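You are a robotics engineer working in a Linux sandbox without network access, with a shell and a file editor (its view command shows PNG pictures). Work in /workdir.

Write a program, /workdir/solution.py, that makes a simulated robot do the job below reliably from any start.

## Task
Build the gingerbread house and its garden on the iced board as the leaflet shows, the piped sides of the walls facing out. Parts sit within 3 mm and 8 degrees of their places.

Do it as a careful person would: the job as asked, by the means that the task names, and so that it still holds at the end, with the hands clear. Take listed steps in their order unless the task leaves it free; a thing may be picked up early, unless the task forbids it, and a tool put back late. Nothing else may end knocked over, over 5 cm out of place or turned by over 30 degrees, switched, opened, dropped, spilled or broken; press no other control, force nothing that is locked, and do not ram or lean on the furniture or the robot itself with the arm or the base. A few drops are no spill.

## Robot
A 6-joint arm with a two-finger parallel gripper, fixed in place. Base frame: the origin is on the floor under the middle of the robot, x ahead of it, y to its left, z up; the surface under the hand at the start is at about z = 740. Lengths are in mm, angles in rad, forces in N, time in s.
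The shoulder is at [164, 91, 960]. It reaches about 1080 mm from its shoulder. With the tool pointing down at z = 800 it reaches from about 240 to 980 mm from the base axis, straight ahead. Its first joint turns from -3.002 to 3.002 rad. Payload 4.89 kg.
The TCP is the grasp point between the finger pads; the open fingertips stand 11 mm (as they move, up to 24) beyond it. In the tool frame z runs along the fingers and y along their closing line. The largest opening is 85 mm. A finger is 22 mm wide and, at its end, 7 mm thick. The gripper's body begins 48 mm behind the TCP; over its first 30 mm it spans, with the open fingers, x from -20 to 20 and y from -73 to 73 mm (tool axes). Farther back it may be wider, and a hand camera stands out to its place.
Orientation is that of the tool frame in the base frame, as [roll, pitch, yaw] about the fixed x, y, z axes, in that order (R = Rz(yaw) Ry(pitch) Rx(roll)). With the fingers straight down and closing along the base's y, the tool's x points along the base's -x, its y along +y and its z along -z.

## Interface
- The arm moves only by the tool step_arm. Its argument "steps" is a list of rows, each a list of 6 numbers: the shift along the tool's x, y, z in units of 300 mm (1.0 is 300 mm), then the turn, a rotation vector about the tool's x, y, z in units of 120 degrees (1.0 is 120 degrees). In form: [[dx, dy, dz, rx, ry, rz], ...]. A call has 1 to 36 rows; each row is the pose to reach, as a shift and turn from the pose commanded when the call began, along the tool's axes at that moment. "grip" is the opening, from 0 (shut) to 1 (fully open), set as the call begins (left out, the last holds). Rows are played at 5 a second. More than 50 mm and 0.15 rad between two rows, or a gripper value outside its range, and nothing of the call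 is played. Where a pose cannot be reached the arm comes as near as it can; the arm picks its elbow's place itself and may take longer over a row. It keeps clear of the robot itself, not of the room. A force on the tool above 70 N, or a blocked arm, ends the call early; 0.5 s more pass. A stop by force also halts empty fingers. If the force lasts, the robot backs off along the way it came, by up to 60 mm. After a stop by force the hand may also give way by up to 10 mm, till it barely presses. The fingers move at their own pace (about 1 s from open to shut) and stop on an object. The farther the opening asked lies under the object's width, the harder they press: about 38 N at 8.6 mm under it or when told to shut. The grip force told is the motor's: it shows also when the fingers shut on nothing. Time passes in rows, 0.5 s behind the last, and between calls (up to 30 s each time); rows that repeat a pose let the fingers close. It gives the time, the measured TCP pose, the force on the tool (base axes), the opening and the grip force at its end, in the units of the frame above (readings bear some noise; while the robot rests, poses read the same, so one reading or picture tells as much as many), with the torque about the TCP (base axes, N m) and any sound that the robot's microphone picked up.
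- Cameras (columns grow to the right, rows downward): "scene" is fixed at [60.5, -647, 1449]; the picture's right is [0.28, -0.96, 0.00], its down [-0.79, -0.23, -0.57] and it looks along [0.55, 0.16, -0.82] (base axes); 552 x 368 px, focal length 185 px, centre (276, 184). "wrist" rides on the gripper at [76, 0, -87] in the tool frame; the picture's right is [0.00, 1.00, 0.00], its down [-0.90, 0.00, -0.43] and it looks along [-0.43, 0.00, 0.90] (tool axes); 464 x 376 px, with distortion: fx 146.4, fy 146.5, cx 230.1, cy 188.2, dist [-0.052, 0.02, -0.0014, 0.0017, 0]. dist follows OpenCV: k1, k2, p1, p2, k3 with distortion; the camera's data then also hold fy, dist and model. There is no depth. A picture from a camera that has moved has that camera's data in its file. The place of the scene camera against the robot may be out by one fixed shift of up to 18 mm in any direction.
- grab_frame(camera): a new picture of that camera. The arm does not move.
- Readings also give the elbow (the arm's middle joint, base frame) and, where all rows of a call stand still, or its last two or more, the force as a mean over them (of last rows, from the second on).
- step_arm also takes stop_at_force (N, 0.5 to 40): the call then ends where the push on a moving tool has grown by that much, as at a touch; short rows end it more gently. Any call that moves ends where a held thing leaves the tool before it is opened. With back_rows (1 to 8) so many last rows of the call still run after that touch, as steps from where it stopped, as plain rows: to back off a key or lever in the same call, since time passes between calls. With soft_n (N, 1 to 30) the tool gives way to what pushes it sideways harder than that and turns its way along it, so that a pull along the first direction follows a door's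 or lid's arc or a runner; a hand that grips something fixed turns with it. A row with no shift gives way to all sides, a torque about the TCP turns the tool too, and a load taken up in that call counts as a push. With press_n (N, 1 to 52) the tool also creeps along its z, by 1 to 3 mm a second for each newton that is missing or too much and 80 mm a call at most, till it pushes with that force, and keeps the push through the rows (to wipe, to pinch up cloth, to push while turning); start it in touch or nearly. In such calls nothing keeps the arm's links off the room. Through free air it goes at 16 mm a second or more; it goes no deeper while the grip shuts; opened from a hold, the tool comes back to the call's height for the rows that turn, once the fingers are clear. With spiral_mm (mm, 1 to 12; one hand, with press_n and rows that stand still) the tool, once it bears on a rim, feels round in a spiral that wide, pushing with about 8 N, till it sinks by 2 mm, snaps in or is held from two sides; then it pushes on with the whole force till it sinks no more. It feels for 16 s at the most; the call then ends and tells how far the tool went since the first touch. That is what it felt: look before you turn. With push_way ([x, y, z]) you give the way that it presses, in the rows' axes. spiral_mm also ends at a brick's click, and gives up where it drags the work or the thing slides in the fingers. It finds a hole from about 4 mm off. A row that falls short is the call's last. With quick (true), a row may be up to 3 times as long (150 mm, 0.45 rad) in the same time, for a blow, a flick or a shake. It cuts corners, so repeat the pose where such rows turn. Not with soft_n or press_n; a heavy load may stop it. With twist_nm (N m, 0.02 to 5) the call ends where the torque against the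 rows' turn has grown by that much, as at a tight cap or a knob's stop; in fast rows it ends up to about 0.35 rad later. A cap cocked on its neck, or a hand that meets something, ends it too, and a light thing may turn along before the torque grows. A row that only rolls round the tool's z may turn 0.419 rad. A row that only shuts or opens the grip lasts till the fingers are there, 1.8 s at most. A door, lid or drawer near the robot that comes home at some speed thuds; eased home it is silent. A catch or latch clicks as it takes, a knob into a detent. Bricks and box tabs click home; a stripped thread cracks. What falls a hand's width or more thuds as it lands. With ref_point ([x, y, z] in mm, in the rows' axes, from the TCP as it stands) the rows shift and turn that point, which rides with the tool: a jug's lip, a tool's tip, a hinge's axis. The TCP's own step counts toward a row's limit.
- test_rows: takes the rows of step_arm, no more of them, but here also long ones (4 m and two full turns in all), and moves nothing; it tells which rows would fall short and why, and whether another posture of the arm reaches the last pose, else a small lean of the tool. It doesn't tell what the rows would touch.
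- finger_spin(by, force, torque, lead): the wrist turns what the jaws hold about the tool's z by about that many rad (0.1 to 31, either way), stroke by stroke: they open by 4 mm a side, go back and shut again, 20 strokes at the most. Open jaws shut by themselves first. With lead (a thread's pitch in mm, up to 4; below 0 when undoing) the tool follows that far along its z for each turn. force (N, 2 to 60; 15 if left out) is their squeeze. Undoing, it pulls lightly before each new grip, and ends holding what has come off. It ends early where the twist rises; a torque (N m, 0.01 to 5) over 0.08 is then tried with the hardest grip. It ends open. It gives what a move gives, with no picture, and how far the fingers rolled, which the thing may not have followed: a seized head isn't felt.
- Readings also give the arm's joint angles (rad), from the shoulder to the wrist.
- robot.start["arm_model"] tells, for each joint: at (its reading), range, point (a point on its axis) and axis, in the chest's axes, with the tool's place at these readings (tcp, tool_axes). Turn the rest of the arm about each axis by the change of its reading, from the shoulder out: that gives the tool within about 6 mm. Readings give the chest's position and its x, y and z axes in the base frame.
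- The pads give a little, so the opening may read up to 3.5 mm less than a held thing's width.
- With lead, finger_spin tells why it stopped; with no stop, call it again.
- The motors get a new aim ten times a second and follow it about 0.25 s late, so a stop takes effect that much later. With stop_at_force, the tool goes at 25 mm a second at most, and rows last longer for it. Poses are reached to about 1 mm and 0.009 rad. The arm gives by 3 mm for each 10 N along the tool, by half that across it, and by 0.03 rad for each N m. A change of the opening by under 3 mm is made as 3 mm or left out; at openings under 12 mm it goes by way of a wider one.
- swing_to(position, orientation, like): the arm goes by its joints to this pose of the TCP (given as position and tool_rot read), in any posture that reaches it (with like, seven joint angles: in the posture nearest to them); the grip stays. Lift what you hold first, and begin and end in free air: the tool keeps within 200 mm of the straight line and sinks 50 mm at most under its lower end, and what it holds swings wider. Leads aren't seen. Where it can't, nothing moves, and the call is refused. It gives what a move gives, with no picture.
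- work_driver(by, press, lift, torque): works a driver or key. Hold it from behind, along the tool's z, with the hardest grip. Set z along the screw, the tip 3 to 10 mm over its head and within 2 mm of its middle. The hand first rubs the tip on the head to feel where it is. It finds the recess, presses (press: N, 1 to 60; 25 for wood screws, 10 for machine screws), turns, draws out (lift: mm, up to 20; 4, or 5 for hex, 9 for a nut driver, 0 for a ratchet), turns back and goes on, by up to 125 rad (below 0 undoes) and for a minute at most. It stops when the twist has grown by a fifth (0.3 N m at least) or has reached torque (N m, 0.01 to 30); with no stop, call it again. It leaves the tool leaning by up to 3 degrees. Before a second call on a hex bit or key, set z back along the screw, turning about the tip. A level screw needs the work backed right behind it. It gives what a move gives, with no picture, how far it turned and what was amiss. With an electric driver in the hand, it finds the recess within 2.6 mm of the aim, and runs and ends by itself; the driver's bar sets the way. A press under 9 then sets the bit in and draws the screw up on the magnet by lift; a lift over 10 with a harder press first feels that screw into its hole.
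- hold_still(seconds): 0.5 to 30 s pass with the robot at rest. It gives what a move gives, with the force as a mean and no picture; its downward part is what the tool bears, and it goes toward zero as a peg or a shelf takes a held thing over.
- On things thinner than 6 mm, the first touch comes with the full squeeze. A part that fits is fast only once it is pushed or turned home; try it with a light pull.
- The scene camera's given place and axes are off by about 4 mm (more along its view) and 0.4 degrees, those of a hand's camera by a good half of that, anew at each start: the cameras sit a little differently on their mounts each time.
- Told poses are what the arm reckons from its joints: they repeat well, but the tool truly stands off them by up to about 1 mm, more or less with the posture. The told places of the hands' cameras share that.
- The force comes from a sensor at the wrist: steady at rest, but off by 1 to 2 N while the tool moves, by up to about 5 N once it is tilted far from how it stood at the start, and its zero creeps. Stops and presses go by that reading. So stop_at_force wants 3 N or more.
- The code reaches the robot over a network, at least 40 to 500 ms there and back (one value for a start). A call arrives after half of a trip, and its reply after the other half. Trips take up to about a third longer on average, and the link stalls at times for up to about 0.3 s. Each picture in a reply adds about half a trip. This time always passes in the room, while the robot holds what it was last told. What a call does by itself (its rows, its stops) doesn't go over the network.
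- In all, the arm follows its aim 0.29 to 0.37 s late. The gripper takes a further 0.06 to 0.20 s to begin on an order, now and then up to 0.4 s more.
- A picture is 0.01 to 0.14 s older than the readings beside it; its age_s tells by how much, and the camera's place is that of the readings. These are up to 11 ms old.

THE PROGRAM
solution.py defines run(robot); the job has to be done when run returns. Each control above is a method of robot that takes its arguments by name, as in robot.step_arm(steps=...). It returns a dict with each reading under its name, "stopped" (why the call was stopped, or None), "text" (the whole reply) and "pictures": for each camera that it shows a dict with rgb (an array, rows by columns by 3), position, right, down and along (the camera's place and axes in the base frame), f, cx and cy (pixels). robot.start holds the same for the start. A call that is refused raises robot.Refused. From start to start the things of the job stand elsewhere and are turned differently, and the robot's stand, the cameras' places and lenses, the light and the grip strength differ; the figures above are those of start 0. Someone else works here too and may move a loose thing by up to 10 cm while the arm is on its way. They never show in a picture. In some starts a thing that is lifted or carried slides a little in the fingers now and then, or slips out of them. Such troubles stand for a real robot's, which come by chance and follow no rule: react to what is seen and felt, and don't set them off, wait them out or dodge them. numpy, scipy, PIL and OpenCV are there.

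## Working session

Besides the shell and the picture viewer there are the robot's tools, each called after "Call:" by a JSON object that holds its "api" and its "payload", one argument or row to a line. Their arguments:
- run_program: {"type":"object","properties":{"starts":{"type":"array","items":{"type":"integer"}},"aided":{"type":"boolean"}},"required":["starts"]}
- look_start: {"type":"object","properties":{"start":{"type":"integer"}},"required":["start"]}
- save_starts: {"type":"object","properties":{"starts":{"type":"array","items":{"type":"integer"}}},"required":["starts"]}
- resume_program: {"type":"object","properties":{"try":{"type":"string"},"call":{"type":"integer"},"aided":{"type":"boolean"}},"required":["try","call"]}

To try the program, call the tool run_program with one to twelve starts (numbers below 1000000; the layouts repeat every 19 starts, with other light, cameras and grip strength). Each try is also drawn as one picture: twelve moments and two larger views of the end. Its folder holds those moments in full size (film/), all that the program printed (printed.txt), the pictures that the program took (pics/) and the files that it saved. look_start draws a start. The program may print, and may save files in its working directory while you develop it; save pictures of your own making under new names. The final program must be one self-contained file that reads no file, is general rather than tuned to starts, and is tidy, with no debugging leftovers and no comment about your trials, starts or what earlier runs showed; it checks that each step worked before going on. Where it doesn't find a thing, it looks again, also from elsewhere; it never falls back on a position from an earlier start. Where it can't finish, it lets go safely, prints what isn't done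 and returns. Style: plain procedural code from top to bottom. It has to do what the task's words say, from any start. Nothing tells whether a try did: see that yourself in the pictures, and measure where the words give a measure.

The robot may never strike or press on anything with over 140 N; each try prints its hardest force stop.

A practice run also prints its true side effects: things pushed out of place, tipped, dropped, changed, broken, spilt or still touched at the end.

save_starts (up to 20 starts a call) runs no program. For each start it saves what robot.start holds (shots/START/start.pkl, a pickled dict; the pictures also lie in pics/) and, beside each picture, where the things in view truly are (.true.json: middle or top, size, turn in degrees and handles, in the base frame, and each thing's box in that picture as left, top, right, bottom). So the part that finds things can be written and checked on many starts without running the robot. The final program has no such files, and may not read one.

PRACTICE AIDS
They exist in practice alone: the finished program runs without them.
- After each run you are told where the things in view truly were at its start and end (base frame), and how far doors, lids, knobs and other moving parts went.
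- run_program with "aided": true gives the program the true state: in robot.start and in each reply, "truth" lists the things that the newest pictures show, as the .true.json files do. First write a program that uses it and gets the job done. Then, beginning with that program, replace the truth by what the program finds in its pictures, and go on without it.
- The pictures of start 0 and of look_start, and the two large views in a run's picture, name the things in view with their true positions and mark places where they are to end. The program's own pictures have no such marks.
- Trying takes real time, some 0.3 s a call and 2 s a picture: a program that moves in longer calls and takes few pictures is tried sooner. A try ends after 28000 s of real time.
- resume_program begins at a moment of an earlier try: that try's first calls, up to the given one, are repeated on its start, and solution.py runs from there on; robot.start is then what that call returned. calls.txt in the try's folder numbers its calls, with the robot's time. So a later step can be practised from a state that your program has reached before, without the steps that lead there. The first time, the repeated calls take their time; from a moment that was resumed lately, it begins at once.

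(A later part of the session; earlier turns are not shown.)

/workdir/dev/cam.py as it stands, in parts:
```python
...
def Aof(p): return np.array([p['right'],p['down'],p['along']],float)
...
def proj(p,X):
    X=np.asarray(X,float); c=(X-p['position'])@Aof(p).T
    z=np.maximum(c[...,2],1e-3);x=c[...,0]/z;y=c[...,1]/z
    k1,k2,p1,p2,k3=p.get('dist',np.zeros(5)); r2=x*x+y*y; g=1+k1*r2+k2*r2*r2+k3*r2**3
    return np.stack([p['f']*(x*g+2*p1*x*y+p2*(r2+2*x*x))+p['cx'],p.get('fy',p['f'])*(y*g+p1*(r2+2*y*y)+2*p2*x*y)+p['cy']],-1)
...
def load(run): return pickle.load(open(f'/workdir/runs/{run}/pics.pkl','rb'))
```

View /workdir/m.png

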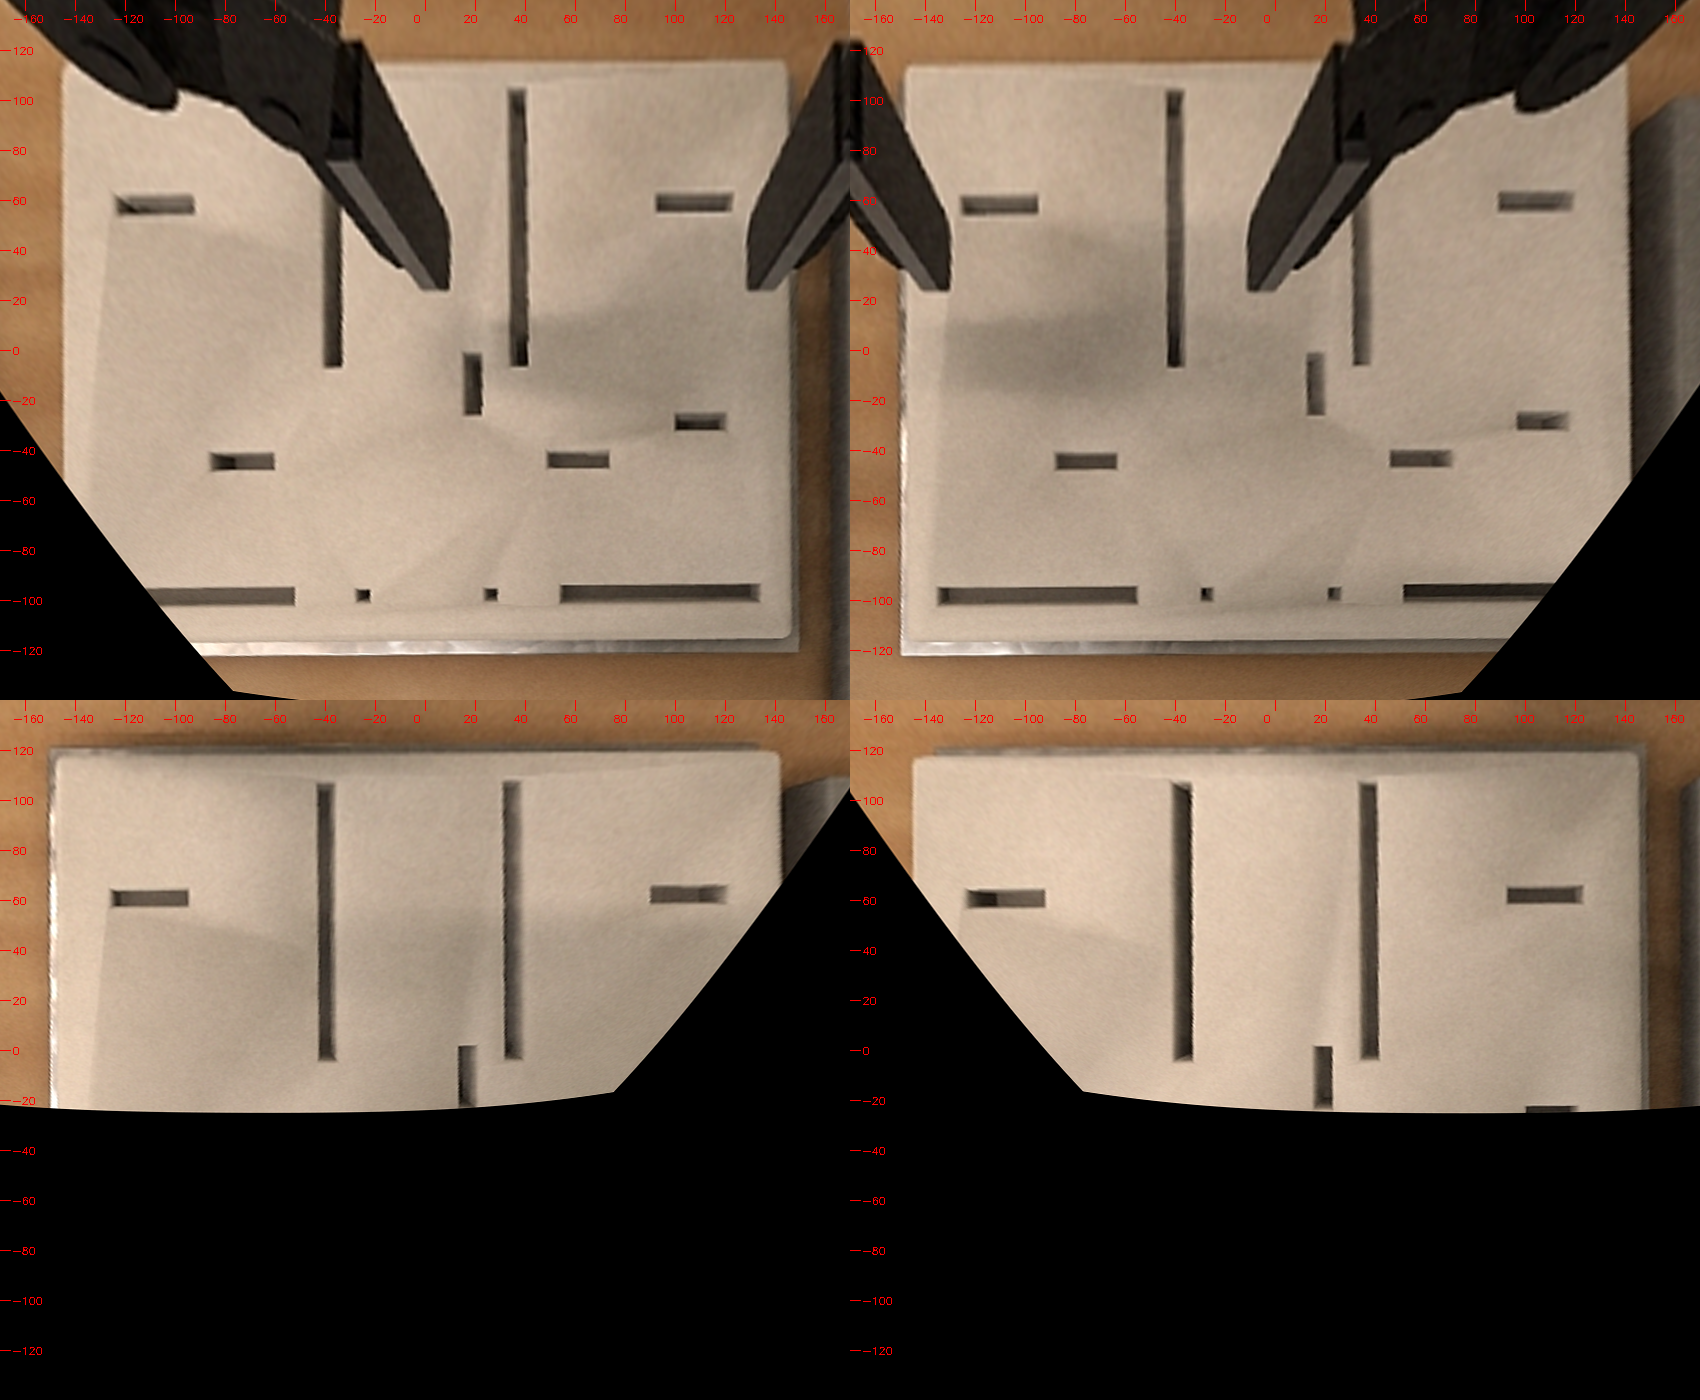

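```bash
cd /workdir; cat > t6.py <<'E'
import json,numpy as np,pickle
for s in range(19):
    L=json.load(open(f'shots/{s}/pics/000_scene.true.json'))['things']
    d=pickle.load(open(f'shots/{s}/start.pkl','rb'))
    r=sorted([(round(np.hypot(t['centre'][0]-60,t['centre'][1])),t['name']) for t in L])
    def g(n): return [t for t in L if t['name']==n][0]
    def rel(t,o):
        a=np.radians(o['yaw']);R=np.array([[np.cos(a),np.sin(a)],[-np.sin(a),np.cos(a)]])
        return (R@(np.array(t['centre'][:2])-o['centre'][:2])).round().astype(int).tolist()
    dg,wg=g('doorway gable'),g('window gable')
    print(s,r[0],r[-2:],d['arm_model']['point'][0],d['chest position'],dg['yaw'],wg['yaw'])
    print('    ',[(t['name'][-6:],rel(t,dg if np.hypot(*rel(t,dg))<400 else wg),t['yaw']) for t in L if t['size'][1]==6 and 'gable' not in t['name']] if s in(0,5,13,17) else '')
E
python3 t6.py
cat > dev/lib0.py <<'E'
import numpy as np, pickle, time
from scipy.spatial.transform import Rotation as Rot
S={}
UP=np.array([0,0,1.]);CAM=np.array([76,0,-87.]);rad=np.radians
def Rof(r): return Rot.from_euler('xyz',r['tool_rot']).as_matrix()
def sync(r):
    S['p']=np.array(r['position'],float); S['R']=Rof(r)
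def hz(a): return np.array([np.cos(a),np.sin(a),0.])
def tool(z,x):
    z=np.array(z,float);z/=np.linalg.norm(z);x=np.array(x,float);x-=z*(x@z);x/=np.linalg.norm(x)
    return np.column_stack([x,np.cross(z,x),z])
def down(a): return tool([0,0,-1],hz(a))
def split(p,R):
    ax=np.cross(-UP,R[:,2]);s=np.linalg.norm(ax);t=ax/max(s,1e-9)*np.arctan2(s,-R[2,2])
    x=Rot.from_rotvec(-t).apply(R[:,0]);az=np.arctan2(x[1],x[0])
    w=p-R[:,2]*242
    j1=np.arctan2(w[1],w[0]-60)-np.arcsin(134/np.hypot(w[0]-60,w[1]))
    return t,(az-j1)%(2*np.pi)+j1
def move(robot,p,R=None,step=45,turn=0.13,hold=0,**kw):
    p=np.array(p,float)
    if R is None: R=S['R']
    p0=S['p'];t0,a0=split(p0,S['R']);t1,a1=split(p,R)
    n=max(1,int(np.ceil(max(np.linalg.norm(p-p0)/step,(abs(a1-a0)+np.linalg.norm(t1-t0))/turn))))
    P=[(p0+(p-p0)*f,Rot.from_rotvec(t0+(t1-t0)*f).as_matrix()@down(a0+(a1-a0)*f)) for f in np.arange(1,n+1)/n]
    P+=[P[-1]]*hold
    while P:
        Q,P=P[:36],P[36:]
        rows=[np.r_[S['R'].T@(q-S['p'])/300,Rot.from_matrix(S['R'].T@M).as_rotvec()/(2*np.pi/3)].tolist() for q,M in Q]
        r=robot.step_arm(steps=rows,**kw);S['r']=r
        if r['stopped']:
            print('stopped',r['stopped'],r['position'],r['force']); sync(r); return r
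        S['p'],S['R']=Q[-1]
        if np.linalg.norm(S['p']-r['position'])>4 and not kw.get('press_n'):
            print('short',S['p'].round(1),r['position']); sync(r); return r
    return r
PICS=[]
def snap(robot,cam='wrist',tag=''):
    r=robot.grab_frame(camera=cam)
    p=dict(r['pictures'][cam]);p['tag']=tag;p['truth']=r.get('truth');p['tcp']=r.get('position');p['rot']=r.get('tool_rot');p['opening']=r.get('opening');p['cmd']=(S['p'],S['R']);p['q']=r.get('joint angles')
    PICS.append(p); return p
def dump(): pickle.dump(PICS,open('pics.pkl','wb'))
def look(robot,target,dist,az,tilt,tag='',off=18):
    h=hz(rad(az));tilt=rad(tilt)
    cam=np.array(target)+dist*(h*np.sin(tilt)+UP*np.cos(tilt))
    t=tilt-rad(off)
    R=tool(-h*np.sin(t)-UP*np.cos(t),h)
    move(robot,cam-R@CAM,R,hold=2)
    return snap(robot,tag=tag)
E
cat > dev/e4.py <<'E'
def run(robot):
    sync(robot.start)
    T=robot.start['truth']
    def get(n): return [np.array(t['centre']) for t in T if t['name']==n][0]
    b=get('iced board');b[2]=760
    move(robot,b+[0,0,200],down(rad(135)))
    for az in (-30,45,135,225,290):
        for dist,tilt in [(230,8),(160,8)]:
            look(robot,b,dist,az,tilt,off=tilt)
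    for az in (225,135,45):
        look(robot,b,230,az,40,off=10)
    for a in (45,135,225,315):
        look(robot,b+hz(rad(a))*90,170,135,8,off=8)
    dump()
E
cat dev/lib0.py dev/e4.py > solution.py
```

```text
0 (494, 'pink lollipop') [(812, 'biscuit wall'), (858, 'window gable')] [60.0, 0.0, 0.0] [0.2, -0.1, 959.9] -135.0 -135.0
     [('t door', [151, -115], -135.0), ('iscuit', [6, -165], -135.0), ('nowman', [-150, -116], -135.0), ('t wall', [-5, -60], -135.0), ('e half', [136, 0], -135.0), ('e half', [135, -60], -135.0), ('ad man', [86, -115], -135.0), (' fence', [-14, -115], -135.0), ('t wall', [5, -60], -135.0)]
1 (473, 'pink lollipop') [(790, 'doorway gable'), (839, 'window gable')] [60.0, 0.0, 0.0] [-0.0, -0.1, 960.1] -139.0 -139.0
     
2 (645, 'biscuit chimney') [(873, 'biscuit wall'), (918, 'window gable')] [60.0, 0.0, 0.0] [0.3, -0.0, 960.1] -137.0 -132.0
     
3 (448, 'pink lollipop') [(734, 'doorway gable'), (777, 'window gable')] [60.0, 0.0, 0.0] [0.1, -0.0, 960.0] -135.0 -138.0
     
4 (411, 'pink lollipop') [(760, 'window gable'), (772, 'doorway gable')] [60.0, 0.0, 0.0] [-0.2, -0.0, 960.0] -133.0 -133.0
     
5 (537, 'biscuit chimney') [(834, 'biscuit wall'), (883, 'window gable')] [60.0, 0.0, 0.0] [0.0, 0.1, 960.1] -135.0 -135.0
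     [('t door', [150, -115], -135.0), ('iscuit', [4, -165], -135.0), ('nowman', [-151, -115], -135.0), ('t wall', [-5, -60], -135.0), ('e half', [135, 1], -135.0), ('e half', [135, -60], -135.0), ('ad man', [85, -115], -135.0), (' fence', [-15, -114], -135.0), ('t wall', [5, -60], -135.0), ('e half', [-135, -1], -135.0)]
6 (486, 'pink lollipop') [(767, 'doorway gable'), (815, 'biscuit chimney')] [60.0, 0.0, 0.0] [-0.1, 0.0, 960.0] -126.0 -133.0
     
7 (446, 'pink lollipop') [(804, 'biscuit wall'), (847, 'window gable')] [60.0, 0.0, 0.0] [-0.0, 0.1, 960.0] -142.0 -131.0
     
8 (459, 'pink lollipop') [(719, 'doorway gable'), (724, 'window gable')] [60.0, 0.0, 0.0] [-0.2, -0.1, 960.0] -142.0 -137.0
     
9 (594, 'pink lollipop') [(855, 'doorway gable'), (867, 'window gable')] [60.0, 0.0, 0.0] [-0.0, -0.1, 959.9] -137.0 -131.0
     
10 (495, 'pink lollipop') [(785, 'window gable'), (816, 'doorway gable')] [60.0, 0.0, 0.0] [0.0, -0.0, 960.0] -134.0 -129.0
     
11 (473, 'pink lollipop') [(764, 'window gable'), (781, 'doorway gable')] [60.0, 0.0, 0.0] [-0.1, -0.1, 960.1] -133.0 -131.0
     
12 (572, 'biscuit chimney') [(848, 'window gable'), (858, 'doorway gable')] [60.0, 0.0, 0.0] [-0.0, -0.1, 960.1] -138.0 -136.0
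     
13 (528, 'roof biscuit') [(749, 'doorway gable'), (771, 'biscuit chimney')] [60.0, 0.0, 0.0] [0.1, 0.2, 960.1] -131.0 -135.0
     [('t door', [150, -115], -131.0), ('iscuit', [5, -165], -135.0), ('nowman', [-150, -116], -135.0), ('t wall', [-5, -60], -131.0), ('e half', [135, 1], -131.0), ('e half', [135, -60], -131.0), ('ad man', [85, -114], -131.0), (' fence', [-15, -115], -131.0), ('t wall', [5, -60], -135.0), ('e half', [-135, -1], -135.0)]
14 (548, 'pink lollipop') [(839, 'window gable'), (866, 'doorway gable')] [60.0, 0.0, 0.0] [-0.2, 0.1, 960.1] -133.0 -136.0
     
15 (537, 'iced board') [(737, 'doorway gable'), (746, 'window gable')] [60.0, 0.0, 0.0] [0.1, -0.0, 960.1] -137.0 -122.0
     
16 (517, 'pink lollipop') [(744, 'window gable'), (779, 'doorway gable')] [60.0, 0.0, 0.0] [-0.1, -0.1, 960.1] -135.0 -128.0
     
17 (604, 'iced board') [(822, 'biscuit wall'), (869, 'window gable')] [60.0, 0.0, 0.0] [0.2, -0.0, 960.0] -128.0 -137.0
     [('t door', [150, -115], -128.0), ('iscuit', [6, -165], -137.0), ('nowman', [-149, -116], -137.0), ('t wall', [-5, -60], -128.0), ('e half', [135, 0], -128.0), ('e half', [135, -59], -128.0), ('ad man', [85, -115], -128.0), (' fence', [-15, -114], -128.0), ('t wall', [6, -60], -137.0), ('e half', [-135, -1], -137.0)]
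18 (504, 'pink lollipop') [(773, 'biscuit wall'), (821, 'doorway gable')] [60.0, 0.0, 0.0] [0.0, 0.1, 960.2] -131.0 -135.0
     
```

Call:
{"api": "run_program", "payload": {
  "starts": [18,8,12],
  "aided": true
}}

```text
start 18: the program ran to its end; ended at 54 s after 35 calls; force stops 0; side effects: none; picture: runs/006_start18/film.png
truly, at the start (base frame, mm): iced board middle [532.0, -368.0, 750.0], turned -135.0 degrees; biscuit door middle [685.0, -168.0, 769.0], turned -131.0 degrees; ridge biscuit middle [214.0, -561.0, 762.0], turned -135.0 degrees; biscuit chimney middle [645.0, -157.0, 771.0], turned 96.0 degrees; iced snowman middle [359.0, -487.0, 775.0], turned -135.0 degrees; biscuit wall middle [828.0, -88.0, 777.0], turned -131.0 degrees; doorway gable middle [870.0, -131.0, 789.0], turned -131.0 degrees; roof biscuit middle [673.0, -10.0, 764.0], turned 33.0 degrees; forked tree half middle [781.0, -233.0, 779.0], turned -131.0 degrees; pointed tree half middle [736.0, -193.0, 784.0], turned -131.0 degrees; gingerbread man middle [727.0, -119.0, 778.0], turned -131.0 degrees; biscuit fence middle [793.0, -44.0, 763.0], turned -131.0 degrees; pink lollipop middle [558.0, -80.0, 754.0], turned 179.0 degrees; biscuit wall middle [288.0, -635.0, 777.0], turned -135.0 degrees; window gable middle [334.0, -674.0, 789.0], turned -135.0 degrees; roof biscuit middle [114.0, -541.0, 764.0], turned -102.0 degrees
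truly, at the end (base frame, mm): iced board middle [532.0, -368.0, 750.0], turned -135.0 degrees; ridge biscuit middle [214.0, -561.0, 762.0], turned -135.0 degrees; biscuit chimney middle [645.0, -157.0, 771.0], turned 96.0 degrees; iced snowman middle [359.0, -487.0, 775.0], turned -135.0 degrees; roof biscuit middle [673.0, -10.0, 764.0], turned 33.0 degrees; forked tree half middle [781.0, -233.0, 779.0], turned -131.0 degrees; pink lollipop middle [558.0, -80.0, 754.0], turned 179.0 degrees; biscuit wall middle [288.0, -635.0, 777.0], turned -135.0 degrees; window gable middle [334.0, -674.0, 789.0], turned -135.0 degrees; roof biscuit middle [114.0, -541.0, 764.0], turned -102.0 degrees; forked tree half middle [430.0, -579.0, 779.0], turned -135.0 degrees; pointed tree half middle [387.0, -536.0, 784.0], turned -135.0 degrees; gingerbread man middle [313.0, -533.0, 778.0], turned -135.0 degrees; biscuit fence middle [242.0, -603.0, 763.0], turned -135.0 degrees; pink lollipop middle [271.0, -419.0, 769.0], turned -135.0 degrees; grey biscuit rack middle [288.0, -557.0, 747.0], turned -135.0 degrees

start 8: the program ran to its end; ended at 55 s after 35 calls; force stops 0; side effects: none; picture: runs/006_start8/film.png
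truly, at the start (base frame, mm): iced board middle [439.0, -403.0, 750.0], turned -138.0 degrees; biscuit door middle [566.0, -186.0, 769.0], turned -142.0 degrees; ridge biscuit middle [80.0, -594.0, 762.0], turned -137.0 degrees; biscuit chimney middle [683.0, -308.0, 751.0], turned -64.0 degrees; iced snowman middle [227.0, -525.0, 775.0], turned -137.0 degrees; biscuit wall middle [722.0, -133.0, 777.0], turned -142.0 degrees; doorway gable middle [755.0, -183.0, 789.0], turned -142.0 degrees; roof biscuit middle [585.0, -38.0, 764.0], turned 176.0 degrees; forked tree half middle [649.0, -267.0, 779.0], turned -142.0 degrees; pointed tree half middle [612.0, -219.0, 784.0], turned -142.0 degrees; gingerbread man middle [617.0, -145.0, 778.0], turned -142.0 degrees; biscuit fence middle [695.0, -83.0, 763.0], turned -142.0 degrees; pink lollipop middle [510.0, -90.0, 769.0], turned -142.0 degrees; biscuit wall middle [151.0, -671.0, 777.0], turned -137.0 degrees; window gable middle [195.0, -711.0, 789.0], turned -137.0 degrees; roof biscuit middle [57.0, -516.0, 764.0], turned 55.0 degrees
truly, at the end (base frame, mm): iced board middle [439.0, -403.0, 750.0], turned -138.0 degrees; ridge biscuit middle [80.0, -594.0, 762.0], turned -137.0 degrees; biscuit chimney middle [683.0, -308.0, 751.0], turned -64.0 degrees; iced snowman middle [227.0, -525.0, 775.0], turned -137.0 degrees; biscuit wall middle [722.0, -133.0, 777.0], turned -142.0 degrees; doorway gable middle [755.0, -183.0, 789.0], turned -142.0 degrees; roof biscuit middle [585.0, -38.0, 764.0], turned 176.0 degrees; forked tree half middle [649.0, -267.0, 779.0], turned -142.0 degrees; pointed tree half middle [612.0, -219.0, 784.0], turned -142.0 degrees; gingerbread man middle [617.0, -145.0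, 778.0], turned -142.0 degrees; biscuit fence middle [695.0, -83.0, 763.0], turned -142.0 degrees; biscuit wall middle [151.0, -671.0, 777.0], turned -137.0 degrees; window gable middle [195.0, -711.0, 789.0], turned -137.0 degrees; roof biscuit middle [57.0, -516.0, 764.0], turned 55.0 degrees; forked tree half middle [294.0, -619.0, 779.0], turned -137.0 degrees; pointed tree half middle [254.0, -575.0, 784.0], turned -137.0 degrees

start 12: the program ran to its end; ended at 55 s after 35 calls; force stops 0; side effects: none; picture: runs/006_start12/film.png
truly, at the start (base frame, mm): iced board middle [575.0, -469.0, 750.0], turned -135.0 degrees; biscuit door middle [689.0, -278.0, 769.0], turned -138.0 degrees; ridge biscuit middle [245.0, -676.0, 762.0], turned -136.0 degrees; biscuit chimney middle [595.0, -203.0, 771.0], turned 51.0 degrees; iced snowman middle [391.0, -605.0, 775.0], turned -136.0 degrees; biscuit wall middle [841.0, -215.0, 777.0], turned -138.0 degrees; doorway gable middle [877.0, -263.0, 789.0], turned -138.0 degrees; roof biscuit middle [768.0, -76.0, 764.0], turned 87.0 degrees; forked tree half middle [777.0, -354.0, 779.0], turned -138.0 degrees; pointed tree half middle [737.0, -309.0, 784.0], turned -138.0 degrees; gingerbread man middle [737.0, -235.0, 778.0], turned -138.0 degrees; biscuit fence middle [811.0, -168.0, 763.0], turned -138.0 degrees; pink lollipop middle [626.0, -187.0, 769.0], turned -138.0 degrees; biscuit wall middle [317.0, -752.0, 777.0], turned -136.0 degrees; window gable middle [362.0, -792.0, 789.0], turned -136.0 degrees; roof biscuit middle [144.0, -641.0, 764.0], turned 56.0 degrees
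truly, at the end (base frame, mm): iced board middle [575.0, -469.0, 750.0], turned -135.0 degrees; ridge biscuit middle [245.0, -676.0, 762.0], turned -136.0 degrees; iced snowman middle [391.0, -605.0, 775.0], turned -136.0 degrees; biscuit wall middle [841.0, -215.0, 777.0], turned -138.0 degrees; doorway gable middle [877.0, -263.0, 789.0], turned -138.0 degrees; roof biscuit middle [768.0, -76.0, 764.0], turned 87.0 degrees; forked tree half middle [777.0, -354.0, 779.0], turned -138.0 degrees; pointed tree half middle [737.0, -309.0, 784.0], turned -138.0 degrees; gingerbread man middle [737.0, -235.0, 778.0], turned -138.0 degrees; biscuit fence middle [811.0, -168.0, 763.0], turned -138.0 degrees; biscuit wall middle [317.0, -752.0, 777.0], turned -136.0 degrees; window gable middle [362.0, -792.0, 789.0], turned -136.0 degrees; roof biscuit middle [144.0, -641.0, 764.0], turned 56.0 degrees; forked tree half middle [460.0, -699.0, 779.0], turned -136.0 degrees; pointed tree half middle [418.0, -655.0, 784.0], turned -136.0 degrees; gingerbread man middle [344.0, -650.0, 778.0], turned -136.0 degrees
```

```bash
cd /workdir
cat > dev/cal.py <<'E'
import sys;sys.path.insert(0,'/workdir/dev')
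from cam import *
from scipy.spatial.transform import Rotation as Rot
from scipy.optimize import least_squares
from scipy.ndimage import map_coordinates,gaussian_filter1d
SL=np.array([[-38,52,7,113],[38,52,7,113],[-110,62,31,7],[110,62,31,7],[18,-12,7,25],[-75,-45,25,7],[62,-45,25,7],[111,-30,21,7],[-95,-100,81,7],[95,-100,81,7],[-26,-100,5,5],[26,-100,5,5]],float)
def corrected(p,h,dp=np.zeros(3)):
    q=dict(p);A=Aof(p);A=Rot.from_rotvec(h[3:6]/100).as_matrix()@A
    q['position']=p['position']+h[:3]@Aof(p)+dp;q['right'],q['down'],q['along']=A;return q
def b2w(b,X):
    c,s=np.cos(b[2]/100),np.sin(b[2]/100)
    return np.c_[b[0]+c*X[:,0]-s*X[:,1],b[1]+s*X[:,0]+c*X[:,1],np.full(len(X),b[3])]
def samples(SL):
    out=[]
    for k,(x,y,w,h) in enumerate(SL):
        for ax,sg in((0,1),(0,-1),(1,1),(1,-1)):
            L=(h,w)[ax];n=max(1,int(L/10))
            for f in (np.arange(n)+.5)/n-.5: out.append((k,ax,sg,f*(L-3),(L-3)/n))
    return np.array(out)
SM=samples(SL)
def pts(SL,SM):
    k=SM[:,0].astype(int);ax=SM[:,1].astype(int);i=np.arange(len(SM))
    N=np.zeros((len(SM),2));N[i,ax]=SM[:,2];T=np.zeros((len(SM),2));T[i,1-ax]=1
    return SL[k,:2]+N*SL[k,2:]/2+T*SM[:,3:4],N,T*SM[:,4:5]/2
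def find(q,g,b,SL,rng):
    X,N,T=pts(SL,SM)
    u=proj(q,b2w(b,X));t=proj(q,b2w(b,X+T))-u;n=np.c_[-t[:,1],t[:,0]];n/=np.linalg.norm(n,axis=1)[:,None]
    n*=np.sign(((proj(q,b2w(b,X+N))-u)*n).sum(1))[:,None]
    s=np.arange(-rng-2,rng+2.01,.25)
    G=u[:,None,None]+n[:,None,None]*s[None,:,None,None]+t[:,None,None]*np.linspace(-.8,.8,7)[None,None,:,None]
    v=map_coordinates(g,[G[...,1],G[...,0]],order=1,mode='nearest').mean(2)
    d=gaussian_filter1d(v,2.5,axis=1,order=1)*4
    j=d[:,8:-8].argmax(1)+8;i=np.arange(len(u));a,m,c=d[i,j-1],d[i,j],d[i,j+1]
    off=s[j]+.25*(a-c)/np.minimum(2*(a-2*m+c),-1e-9)
    ok=(m>a)&(m>c)&(m>6)&(u[:,1]<200)&(u[:,1]>4)&(u[:,0]>4)&(u[:,0]<460)
    return np.where(ok)[0],(u+n*off[:,None])[ok],n[ok],m[ok]
def bundle(P,b,SL,freeSL=False,freeP=False,h=None,freez=True):
    h=np.zeros(6) if h is None else h
    D=np.zeros((len(P),3));G=[p['rgb'].astype(float).mean(2) for p in P];SL=SL.copy();bias=0
    for rng in (3,2.5,1.5,1.5):
        O=[find(corrected(p,h,d),g,b,SL,rng) for p,g,d in zip(P,G,D)]
        def un(x):
            return x[:6],x[6:10],x[10],(x[11:11+SL.size].reshape(-1,4) if freeSL else SL),(x[-D.size:].reshape(-1,3) if freeP else D)
        def res(x,sep=False):
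            h,b,bias,S2,D2=un(x);X=b2w(b,pts(S2,SM)[0])
            r=[((proj(corrected(p,h,d),X[i])-u)*n).sum(1)+bias for p,d,(i,u,n,m) in zip(P,D2,O)]
            if sep: return r
            return np.concatenate(r+[(S2-SL).ravel()*.02,D2.ravel()*.1,[(b[3]-760)*(0.001 if freez else 100)]])
        x=np.r_[h,b,bias,SL.ravel() if freeSL else [],D.ravel() if freeP else []]
        x=least_squares(res,x,loss='soft_l1',f_scale=.15,max_nfev=15).x
        r=res(x,True);h,b,bias,SL,D=un(x)
    return h,b,bias,SL,D,r
if __name__=='__main__':
  np.set_printoptions(precision=2,suppress=True,linewidth=150)
  for run in sys.argv[1:]:
    P=load(run);t=[t for t in P[0]['truth'] if t['name']=='iced board'][0]
    b=np.array([*t['centre'][:2],np.radians(t['yaw'])*100,760])
    h,b,bias,S2,D,r=bundle(P,b,SL)
    print(run,'h',h,'b',b,np.degrees(b[2]/100),t['centre'],'bias',bias,'rms',np.array([np.median(abs(x)) for x in r]))
    h,b,bias,S2,D,r=bundle(P,b,SL,True,True,h)
    print('h',h,'b',b,'bias',bias,'rms',np.array([np.median(abs(x)) for x in r]));print(S2.T);print(D.T)
    print('cmd err',np.array([p['tcp']-p['cmd'][0] for p in P]).T)
E
time python3 dev/cal.py 006_start18 006_start8 006_start12
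```

```text
006_start18 h [ 0.05 -1.1  -4.24  0.43  0.01 -0.24] b [ 532.1  -366.91 -235.12  759.82] -134.7112016529664 [532.0, -368.0, 750.0] bias 0.10127850715362383 rms [0.1  0.12 0.21 0.19 0.26 0.29 0.14 0.17 0.18 0.21 0.14 0.22 0.15 0.33 0.25 0.41 0.2 ]
h [ 0.37 -1.09 -3.73  0.35  0.27 -0.55] b [ 531.64 -366.6  -235.56  759.75] bias 0.02440233406967528 rms [0.07 0.08 0.09 0.1  0.09 0.08 0.08 0.12 0.05 0.08 0.15 0.09 0.12 0.11 0.3  0.14 0.07]
[[ -38.08   37.75 -110.14  109.81   18.78  -75.09   61.72  111.87  -95.13   94.82  -26.15   25.86]
 [  50.82   50.85   60.88   60.77  -13.12  -44.18  -44.12  -29.13  -99.24  -99.16  -99.2   -99.2 ]
 [   7.17    6.86   31.83   31.31    6.79   25.55   24.94   21.25   81.66   81.26    5.11    4.7 ]
 [ 113.31  113.33    7.17    7.06   25.16    7.17    7.16    7.08    7.48    7.54    5.23    5.23]]
[[-0.06  0.05 -0.21  0.04  0.03 -0.03 -0.1   0.1  -0.19  0.3   0.14 -0.19  0.14  0.36  0.41 -0.37 -0.43]
 [-0.19 -0.05 -0.11  0.02  0.15 -0.02  0.23 -0.06  0.13 -0.16  0.15 -0.18  0.12 -0.25  0.04  0.24 -0.07]
 [ 0.32 -0.15  0.09  0.21  0.32 -0.17 -0.07 -0.22  0.15 -0.07 -0.16  0.1  -0.01 -0.04 -0.04 -0.11 -0.15]]Traceback (most recent call last):
  File "/workdir/dev/cal.py", line 62, in <module>
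    print('cmd err',np.array([p['tcp']-p['cmd'][0] for p in P]).T)
                              ~~~~~~~~^~~~~~~~~~~~
TypeError: unsupported operand type(s) for -: 'NoneType' and 'float'

real	0m3.596s
user	0m6.229s
sys	0m0.112s
```

```bash
cd /workdir; python3 - <<'E'
s=open('dev/cal.py').read()
s=s.replace("print('cmd err',np.array([p['tcp']-p['cmd'][0] for p in P]).T)","print('cmd err',np.array([p['position']-p['cmd'][0]-p['cmd'][1]@[76,0,-87] for p in P]).T); print(np.array([(Aof(p)@p['cmd'][1])[[0,0,2],[0,2,0]]*100 for p in P]).T)")
s=s.replace("SL=np.array([[-38,52,7,113],[38,52,7,113],[-110,62,31,7],[110,62,31,7],[18,-12,7,25],[-75,-45,25,7],[62,-45,25,7],[111,-30,21,7],[-95,-100,81,7],[95,-100,81,7],[-26,-100,5,5],[26,-100,5,5]],float)","SL=np.array([[-38,50,7,113],[38,50,7,113],[-110,60,31,7],[110,60,31,7],[19,-14,7,25],[-75,-45,25,7],[62,-45,25,7],[112,-30,21,7],[-95,-100,81,7],[95,-100,81,7],[-26,-100,5,5],[26,-100,5,5]],float)")
open('dev/cal.py','w').write(s)
s=open('dev/lib0.py').read()
s=s.replace("p['tcp']=r.get('position');p['rot']=r.get('tool_rot');p['opening']=r.get('opening');p['cmd']=(S['p'],S['R']);p['q']=r.get('joint angles')","p['cmd']=(S['p'],S['R']);r=S.get('r',robot.start);p['tcp']=r.get('position');p['rot']=r.get('tool_rot');p['opening']=r.get('opening');p['q']=r.get('joint angles')")
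open('dev/lib0.py','w').write(s)
E
time python3 dev/cal.py 006_start18 006_start8 006_start12
```

```text
006_start18 h [ 0.15 -1.24 -3.83  0.44  0.05 -0.2 ] b [ 532.32 -367.07 -235.14  759.78] -134.72521733365593 [532.0, -368.0, 750.0] bias 0.10257015136305037 rms [0.08 0.09 0.13 0.15 0.17 0.16 0.11 0.14 0.12 0.22 0.1  0.14 0.15 0.15 0.21 0.17 0.17]
h [ 0.37 -1.09 -3.73  0.35  0.27 -0.55] b [ 532.35 -367.07 -235.56  759.75] bias 0.0244059136187786 rms [0.07 0.08 0.09 0.1  0.09 0.08 0.08 0.12 0.05 0.08 0.15 0.09 0.12 0.11 0.3  0.14 0.07]
[[ -37.92   37.91 -109.98  109.97   18.95  -74.92   61.89  112.04  -94.96   94.98  -25.98   26.03]
 [  49.99   50.02   60.05   59.94  -13.96  -45.01  -44.96  -29.97 -100.07  -99.99 -100.03 -100.03]
 [   7.17    6.86   31.83   31.31    6.79   25.55   24.94   21.25   81.66   81.26    5.11    4.7 ]
 [ 113.31  113.33    7.17    7.06   25.16    7.17    7.16    7.08    7.48    7.54    5.23    5.23]]
[[-0.06  0.05 -0.21  0.04  0.03 -0.03 -0.1   0.1  -0.19  0.3   0.14 -0.19  0.14  0.36  0.41 -0.37 -0.43]
 [-0.19 -0.05 -0.11  0.02  0.15 -0.02  0.23 -0.06  0.13 -0.16  0.15 -0.18  0.12 -0.25  0.04  0.24 -0.07]
 [ 0.32 -0.15  0.09  0.21  0.32 -0.17 -0.07 -0.22  0.15 -0.07 -0.16  0.1  -0.01 -0.04 -0.04 -0.11 -0.15]]
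cmd err [[-1.32 -0.98 -0.53 -0.85 -0.37 -0.15 -0.37 -0.25 -0.15 -0.82 -0.06  0.24 -1.14 -0.21 -0.73 -0.23  0.69]
 [ 0.    0.83 -0.13  0.15  0.67 -0.25  0.43  0.55  0.38  1.02  1.04  0.66 -0.44  0.13  0.13 -0.09  0.31]
 [ 0.24  0.66  0.24  0.46  0.24  0.06  0.04  0.56  0.34  0.66  0.81  0.41  0.81  0.35  0.15  0.65  0.45]]
[[ -0.14  -0.09  -0.24  -0.27   0.06  -0.01   0.17   0.1    0.14   0.11   0.1   -0.08  -0.01   0.17   0.13   0.18   0.2 ]
 [  0.22   0.2   -0.45  -0.44  -0.03  -0.04   0.47   0.    -0.18  -0.14   0.26  -0.29  -0.11  -0.33  -0.31   0.18   0.21]
 [-42.7  -42.71 -42.82 -42.8  -43.43 -43.19 -43.19 -43.14 -43.02 -43.05 -43.05 -43.45 -42.74 -43.44 -43.46 -42.94 -42.96]]
006_start8 h [ 2.13 -0.97 -2.6   0.82  0.48 -0.43] b [ 438.68 -402.52 -240.89  758.92] -138.0198114667733 [439.0, -403.0, 750.0] bias -0.0693766483919605 rms [0.14 0.14 0.1  0.13 0.15 0.19 0.11 0.22 0.13 0.11 0.11 0.2  0.11 0.22 0.17 0.16 0.14]
h [ 2.25 -0.76 -2.34  0.71  0.59 -0.6 ] b [ 438.73 -402.55 -241.11  758.96] bias -0.13383761807113825 rms [0.07 0.08 0.08 0.08 0.07 0.11 0.06 0.11 0.07 0.06 0.12 0.11 0.11 0.11 0.24 0.11 0.11]
[[ -37.85   37.83 -109.63  109.81   18.93  -74.78   61.86  111.86  -94.97   94.95  -25.99   26.  ]
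 [  49.9    49.86   59.85   59.82  -13.91  -44.92  -44.9   -29.91  -99.97  -99.92  -99.92  -99.98]
 [   7.1     6.91   31.58   31.38    6.77   25.41   24.94   21.24   81.71   81.13    5.03    4.81]
 [ 113.    112.97    7.11    7.04   25.04    7.06    7.08    7.02    7.47    7.4     5.28    5.5 ]]
[[-0.01  0.09  0.03  0.02  0.09 -0.12  0.26  0.06 -0.26 -0.    0.13 -0.37 -0.    0.22  0.4  -0.15 -0.38]
 [-0.27  0.17 -0.13  0.02  0.02  0.05  0.06  0.01 -0.01 -0.05 -0.12 -0.28  0.05 -0.01  0.28  0.13  0.07]
 [-0.   -0.08 -0.04 -0.16  0.33 -0.1  -0.24  0.08  0.12 -0.41 -0.02  0.33  0.05  0.09  0.27 -0.11 -0.09]]
cmd err [[-0.12  0.22  0.47  0.45  0.93  0.85 -0.07  0.55  0.65  0.58  0.44  0.14  0.16  1.09  0.77  0.87  1.29]
 [ 0.2  -0.27 -0.73 -0.55  0.27 -0.35  0.23  0.45  0.38  0.82 -0.26 -0.64 -0.74 -0.67 -0.57 -0.09  0.01]
 [ 0.24  0.56  0.94  1.36 -0.06  0.86  1.04  0.46  0.74  0.76  1.01 -0.19  0.41  0.05  0.35  0.55  0.45]]
[[  0.47   0.48  -0.08  -0.15   0.26   0.24   0.17   0.16   0.5    0.43   0.35   0.39   0.09  -0.03  -0.04  -0.04  -0.01]
 [  0.07   0.06  -0.15  -0.13   0.08   0.09   0.26   0.33  -0.15  -0.17  -0.11  -0.26  -0.1    0.41   0.37   0.37   0.41]
 [-43.04 -43.02 -42.84 -42.81 -43.21 -43.25 -43.01 -43.   -42.69 -42.72 -42.91 -43.41 -43.28 -43.11 -43.1  -43.06 -43.07]]
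006_start12 h [-0.95  3.22  1.5  -0.   -0.39  0.01] b [ 574.87 -468.34 -235.62  759.53] -134.99769072360567 [575.0, -469.0, 750.0] bias 0.03531158759752788 rms [0.09 0.18 0.13 0.12 0.14 0.16 0.09 0.16 0.07 0.13 0.09 0.13 0.11 0.21 0.16 0.14 0.1 ]
h [-0.71  3.17  1.73 -0.01 -0.22 -0.15] b [ 574.91 -468.36 -235.86  759.56] bias -0.05743025613622871 rms [0.05 0.09 0.1  0.06 0.1  0.09 0.07 0.1  0.05 0.08 0.09 0.08 0.11 0.08 0.23 0.12 0.09]
[[ -37.84   37.8  -109.75  109.77   18.9   -74.82   61.85  111.95  -94.95   94.98  -25.95   26.06]
 [  49.89   49.83   59.84   59.86  -13.91  -44.95  -44.94  -29.92  -99.96  -99.91  -99.91  -99.91]
 [   7.17    6.87   31.78   31.44    6.73   25.59   25.04   21.39   81.78   81.27    5.11    4.92]
 [ 112.98  113.09    7.14    7.13   25.09    7.26    7.21    7.25    7.56    7.54    5.21    5.26]]
[[ 0.05  0.05  0.08 -0.09  0.07 -0.   -0.04  0.01 -0.11 -0.04  0.1  -0.01 -0.03  0.19  0.16 -0.09 -0.32]
 [-0.21  0.2  -0.07 -0.04 -0.07 -0.1   0.05 -0.06 -0.19  0.06  0.1   0.03  0.24 -0.09  0.08  0.15 -0.07]
 [ 0.07 -0.24  0.18 -0.02  0.03  0.18 -0.1  -0.01  0.07 -0.26 -0.15  0.25  0.02 -0.01  0.1  -0.02 -0.09]]
cmd err [[-0.12  0.22  0.17  0.25 -0.07 -0.25 -0.07  0.05 -0.05  0.38  0.14 -0.56  0.36 -0.11  0.57 -0.53  0.39]
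 [-0.2  -0.37 -0.83  0.15 -0.33  0.25 -0.17 -0.55  0.08 -0.38 -0.16 -0.64 -0.34 -0.57 -0.37 -0.19 -0.39]
 [ 0.14  0.26 -0.46  0.46 -0.56 -0.24  0.24  0.36  0.14  0.46  0.61  0.41  0.01  0.15  0.35  0.05  0.15]]
[[  0.3    0.37   0.06   0.     0.14   0.07   0.13   0.13   0.11   0.09   0.16   0.35   0.19   0.17   0.11   0.14   0.11]
 [  0.33   0.32   0.04   0.     0.01   0.04  -0.03  -0.03  -0.03  -0.02   0.07  -0.18  -0.02  -0.06  -0.03  -0.07  -0.06]
 [-43.07 -43.09 -42.91 -42.91 -43.24 -43.26 -43.14 -43.16 -42.8  -42.82 -42.72 -42.89 -43.37 -42.87 -42.88 -42.87 -42.89]]
real	0m8.664s
user	0m15.771s
sys	0m0.124s
```

```bash
cd /workdir; cat > t7.py <<'E'
import sys;sys.path.insert(0,'dev')
from cal import *
np.set_printoptions(precision=2,suppress=True,linewidth=170)
def corr2(p,h,k,d):
    q=corrected(p,h,d[:3]);A=Aof(q)@Rot.from_rotvec(d[3:]/100).as_matrix().T;q['right'],q['down'],q['along']=A
    q['f']=p['f']+k[0];q['fy']=p['fy']+k[1];q['cx']=p['cx']+k[2];q['cy']=p['cy']+k[3];q['dist']=p['dist']+np.r_[k[4:8],0]/100
    return q
for run in sys.argv[1:]:
    P=load(run);t=[t for t in P[0]['truth'] if t['name']=='iced board'][0]
    b=np.array([*t['centre'][:2],np.radians(t['yaw'])*100,760])
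    h,b,bias,S2,D,r=bundle(P,b,SL)
    G=[p['rgb'].astype(float).mean(2) for p in P]
    O=[find(corrected(p,h),g,b,SL,2) for p,g in zip(P,G)]
    for wk,wd,wr in((100,100,100),(.01,100,100),(.01,.5,100),(.01,.5,1),(100,.5,1)):
        def res(x,sep=False):
            X=b2w(x[6:10],pts(SL,SM)[0]);D=x[19:].reshape(-1,6)
            r=[((proj(corr2(p,x[:6],x[11:19],d),X[i])-u)*n).sum(1)+x[10] for p,d,(i,u,n,m) in zip(P,D,O)]
            if sep: return r
            return np.concatenate(r+[x[11:19]*wk,(D*np.repeat([wd,wr],3)).ravel()])
        x=least_squares(res,np.r_[h,b,0,np.zeros(8+6*len(P))],loss='soft_l1',f_scale=.2,max_nfev=15).x
        r=res(x,True)
        print(run,wk,wd,wr,'h',x[:6],'b',x[6:11],'k',x[11:19],'med',np.median(abs(np.concatenate(r))).round(3))
        if wr==1 and wk<1: print(x[19:].reshape(-1,6).T);print(np.array([np.median(abs(a)) for a in r]))
E
time python3 t7.py 006_start18 006_start8 006_start12
```

```text
006_start18 100 100 100 h [ 0.13 -1.25 -3.81  0.44  0.03 -0.19] b [ 532.32 -367.07 -235.13  759.78    0.1 ] k [ 0.   -0.   -0.   -0.   -0.   -0.    0.01  0.02] med 0.137
006_start18 0.01 100 100 h [ 0.02 -1.29 -3.56  0.32  0.04 -0.17] b [ 532.31 -367.05 -235.11  759.83    0.1 ] k [-0.28 -0.09 -0.15 -0.29  0.38 -0.06  0.16  0.05] med 0.13
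006_start18 0.01 0.5 100 h [-0.22 -1.17 -3.79  0.4   0.04 -0.14] b [ 532.32 -367.07 -235.06  759.75    0.1 ] k [-0.1   0.03 -0.34 -0.06  0.42 -0.08  0.15  0.03] med 0.112
006_start18 0.01 0.5 1 h [-0.26 -0.56 -4.26  0.59  0.05 -0.17] b [ 532.26 -367.2  -235.09  760.17    0.1 ] k [-0.06  0.04 -0.35  0.48  0.54 -0.11  0.25  0.03] med 0.111
[[-0.02  0.17 -0.34 -0.09 -0.06  0.1   0.11 -0.04 -0.18  0.11 -0.01 -0.02 -0.01  0.36  0.2  -0.34  0.01]
 [ 0.03 -0.27 -0.02  0.13  0.1  -0.14  0.04  0.07  0.05 -0.18  0.09 -0.17  0.09  0.5  -0.17 -0.26  0.2 ]
 [ 0.29 -0.11  0.04  0.31  0.24 -0.04  0.05 -0.03  0.1   0.03 -0.14 -0.08 -0.17 -0.19 -0.1  -0.07 -0.03]
 [-0.1  -0.01 -0.06 -0.12 -0.08  0.07 -0.   -0.13 -0.   -0.1   0.03 -0.17 -0.1  -0.28 -0.08  0.1   0.02]
 [ 0.04  0.14 -0.01 -0.13  0.02  0.09  0.09  0.07  0.    0.01 -0.07  0.02  0.08  0.19  0.07 -0.12  0.09]
 [ 0.04  0.03  0.02 -0.03 -0.01  0.03 -0.1  -0.    0.01  0.01 -0.03 -0.09  0.05  0.14 -0.02 -0.11 -0.01]]
[0.07 0.09 0.09 0.13 0.13 0.13 0.09 0.16 0.08 0.13 0.1  0.1  0.1  0.13 0.19 0.13 0.13]
006_start18 100 0.5 1 h [ 0.2  -0.99 -4.19  0.43  0.14 -0.34] b [ 532.31 -367.21 -235.31  760.2     0.1 ] k [ 0.   -0.   -0.   -0.    0.   -0.    0.    0.01] med 0.112
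006_start8 100 100 100 h [ 2.13 -0.96 -2.55  0.84  0.48 -0.42] b [ 438.68 -402.51 -240.89  758.92   -0.07] k [ 0.   -0.   -0.   -0.    0.    0.    0.03  0.01] med 0.141
006_start8 0.01 100 100 h [ 1.98 -0.76 -2.98  0.69  0.59 -0.39] b [ 438.67 -402.51 -240.88  758.91   -0.08] k [ 0.23  0.23 -0.32 -0.16  0.49 -0.04  0.15  0.  ] med 0.124
006_start8 0.01 0.5 100 h [ 1.77 -0.33 -3.42  0.85  0.55 -0.27] b [ 438.68 -402.51 -240.73  758.97   -0.08] k [ 0.38  0.37 -0.48  0.32  0.49 -0.05  0.18 -0.01] med 0.099
006_start8 0.01 0.5 1 h [ 1.76  0.48 -3.74  0.85  0.55 -0.34] b [ 438.83 -402.72 -240.81  759.49   -0.08] k [ 0.32  0.15 -0.45  0.67  0.55 -0.07  0.21 -0.  ] med 0.097
[[ 0.05  0.09 -0.04 -0.08 -0.23  0.02  0.25 -0.06 -0.23 -0.02  0.01  0.01  0.03  0.38  0.16 -0.22 -0.05]
 [ 0.04  0.   -0.17  0.16 -0.08  0.16  0.04  0.14 -0.07 -0.21 -0.07 -0.17  0.15  0.75  0.   -0.49  0.02]
 [ 0.18 -0.08  0.08 -0.19  0.29 -0.16 -0.    0.02  0.28 -0.33  0.06  0.09  0.02 -0.21 -0.01 -0.06  0.01]
 [-0.17 -0.11 -0.04 -0.13 -0.09 -0.08 -0.08 -0.18 -0.04 -0.13 -0.05 -0.27 -0.19 -0.34  0.03  0.12  0.04]
 [-0.04 -0.11 -0.07 -0.25 -0.18  0.01 -0.08 -0.02 -0.07 -0.06 -0.17 -0.01  0.01  0.1  -0.02 -0.13 -0.06]
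 [-0.02  0.01  0.03  0.03  0.04 -0.05 -0.09 -0.05 -0.02  0.01 -0.01 -0.09  0.02  0.07  0.03  0.    0.  ]]
[0.06 0.06 0.07 0.1  0.12 0.16 0.06 0.12 0.08 0.1  0.1  0.11 0.11 0.11 0.14 0.1  0.11]
006_start8 100 0.5 1 h [ 2.26 -0.7  -2.81  0.79  0.59 -0.5 ] b [ 438.91 -402.8  -241.01  759.05   -0.07] k [ 0. -0. -0. -0.  0.  0.  0.  0.] med 0.101
006_start12 100 100 100 h [-0.95  3.21  1.5   0.01 -0.4   0.01] b [ 574.87 -468.33 -235.61  759.54    0.04] k [ 0.   -0.   -0.   -0.    0.    0.    0.    0.01] med 0.122
006_start12 0.01 100 100 h [-1.06  3.42  1.28 -0.15 -0.31  0.04] b [ 574.87 -468.33 -235.61  759.54    0.03] k [-0.04 -0.07 -0.26 -0.2   0.7  -0.12  0.15  0.02] med 0.12
006_start12 0.01 0.5 100 h [-1.19  3.3   1.01  0.02 -0.35  0.14] b [ 574.85 -468.32 -235.48  759.57    0.03] k [ 0.1   0.22 -0.36 -0.06  0.66 -0.12  0.2   0.01] med 0.105
006_start12 0.01 0.5 1 h [-1.14  4.08  0.69  0.   -0.32  0.1 ] b [ 574.96 -468.53 -235.54  760.12    0.03] k [ 0.02  0.07 -0.33  0.25  0.76 -0.13  0.26  0.01] med 0.101
[[ 0.01  0.17 -0.1  -0.08 -0.21  0.13 -0.07 -0.26 -0.02 -0.05  0.1   0.2   0.03  0.5   0.04 -0.48  0.07]
 [ 0.06 -0.02 -0.01 -0.08  0.05 -0.31  0.1   0.02 -0.19  0.03  0.07 -0.02  0.37  0.74 -0.09 -0.48 -0.01]
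 [ 0.18 -0.18  0.16  0.05  0.    0.27 -0.    0.08  0.12 -0.14 -0.12  0.07 -0.12 -0.21 -0.07 -0.18  0.11]
 [-0.17 -0.06 -0.08 -0.05 -0.15  0.1  -0.11 -0.16 -0.07 -0.18  0.01 -0.19 -0.2  -0.36 -0.01  0.15 -0.03]
 [-0.07  0.01 -0.09 -0.15 -0.14  0.04 -0.05 -0.09 -0.03 -0.02 -0.11 -0.03  0.09  0.18  0.06 -0.32  0.01]
 [ 0.02  0.02  0.05  0.   -0.04  0.   -0.05 -0.06  0.01 -0.03 -0.02 -0.04  0.08  0.06 -0.   -0.03 -0.02]]
[0.06 0.08 0.13 0.11 0.15 0.11 0.09 0.09 0.09 0.11 0.09 0.09 0.08 0.13 0.14 0.11 0.15]
006_start12 100 0.5 1 h [-0.76  3.6   0.82  0.03 -0.27 -0.05] b [ 575.04 -468.56 -235.72  760.23    0.04] k [ 0. -0. -0. -0.  0.  0.  0.  0.] med 0.104
real	0m20.109s
user	0m35.802s
sys	0m0.112s
```

```bash
cd /workdir
cat > dev/e5.py <<'E'
def run(robot):
    sync(robot.start)
    b=np.array([532,-368,760.])
    move(robot,b+[0,0,200],down(rad(135)))
    g=np.array([288,-557,0.]);ex=hz(rad(-135));ey=hz(rad(-45))
    def G(x,y,z): return g+ex*x+ey*y+UP*z
    for t in [G(55,-50,768),G(-35,0,780),G(-100,0,780),G(55,55,785),G(-85,55,790),G(50,115,805),G(-85,115,790)]:
        look(robot,t,175,135,55,off=0)
    move(robot,S['p']+UP*100)
    ex=hz(rad(-131));ey=hz(rad(-41));g=np.array([870,-131,0.])+ex*50-ey*115
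    for t in [G(-65,0,770),G(100,0,775),G(-50,115,805)]:
        look(robot,t,175,139,55,off=0)
    move(robot,S['p']+UP*80)
    look(robot,[673,-10,765],150,123,55,off=0)
    look(robot,[673,-10,765],140,123,0,off=0)
    look(robot,[645,-157,770],140,186,60,off=0)
    look(robot,[645,-157,770],140,96,60,off=0)
    look(robot,[558,-80,754],140,96,50,off=0)
    look(robot,[558,-80,754],140,186,50,off=0)
    dump()
E
cat dev/lib0.py dev/e5.py > solution.py
```

```text
(no output)
```

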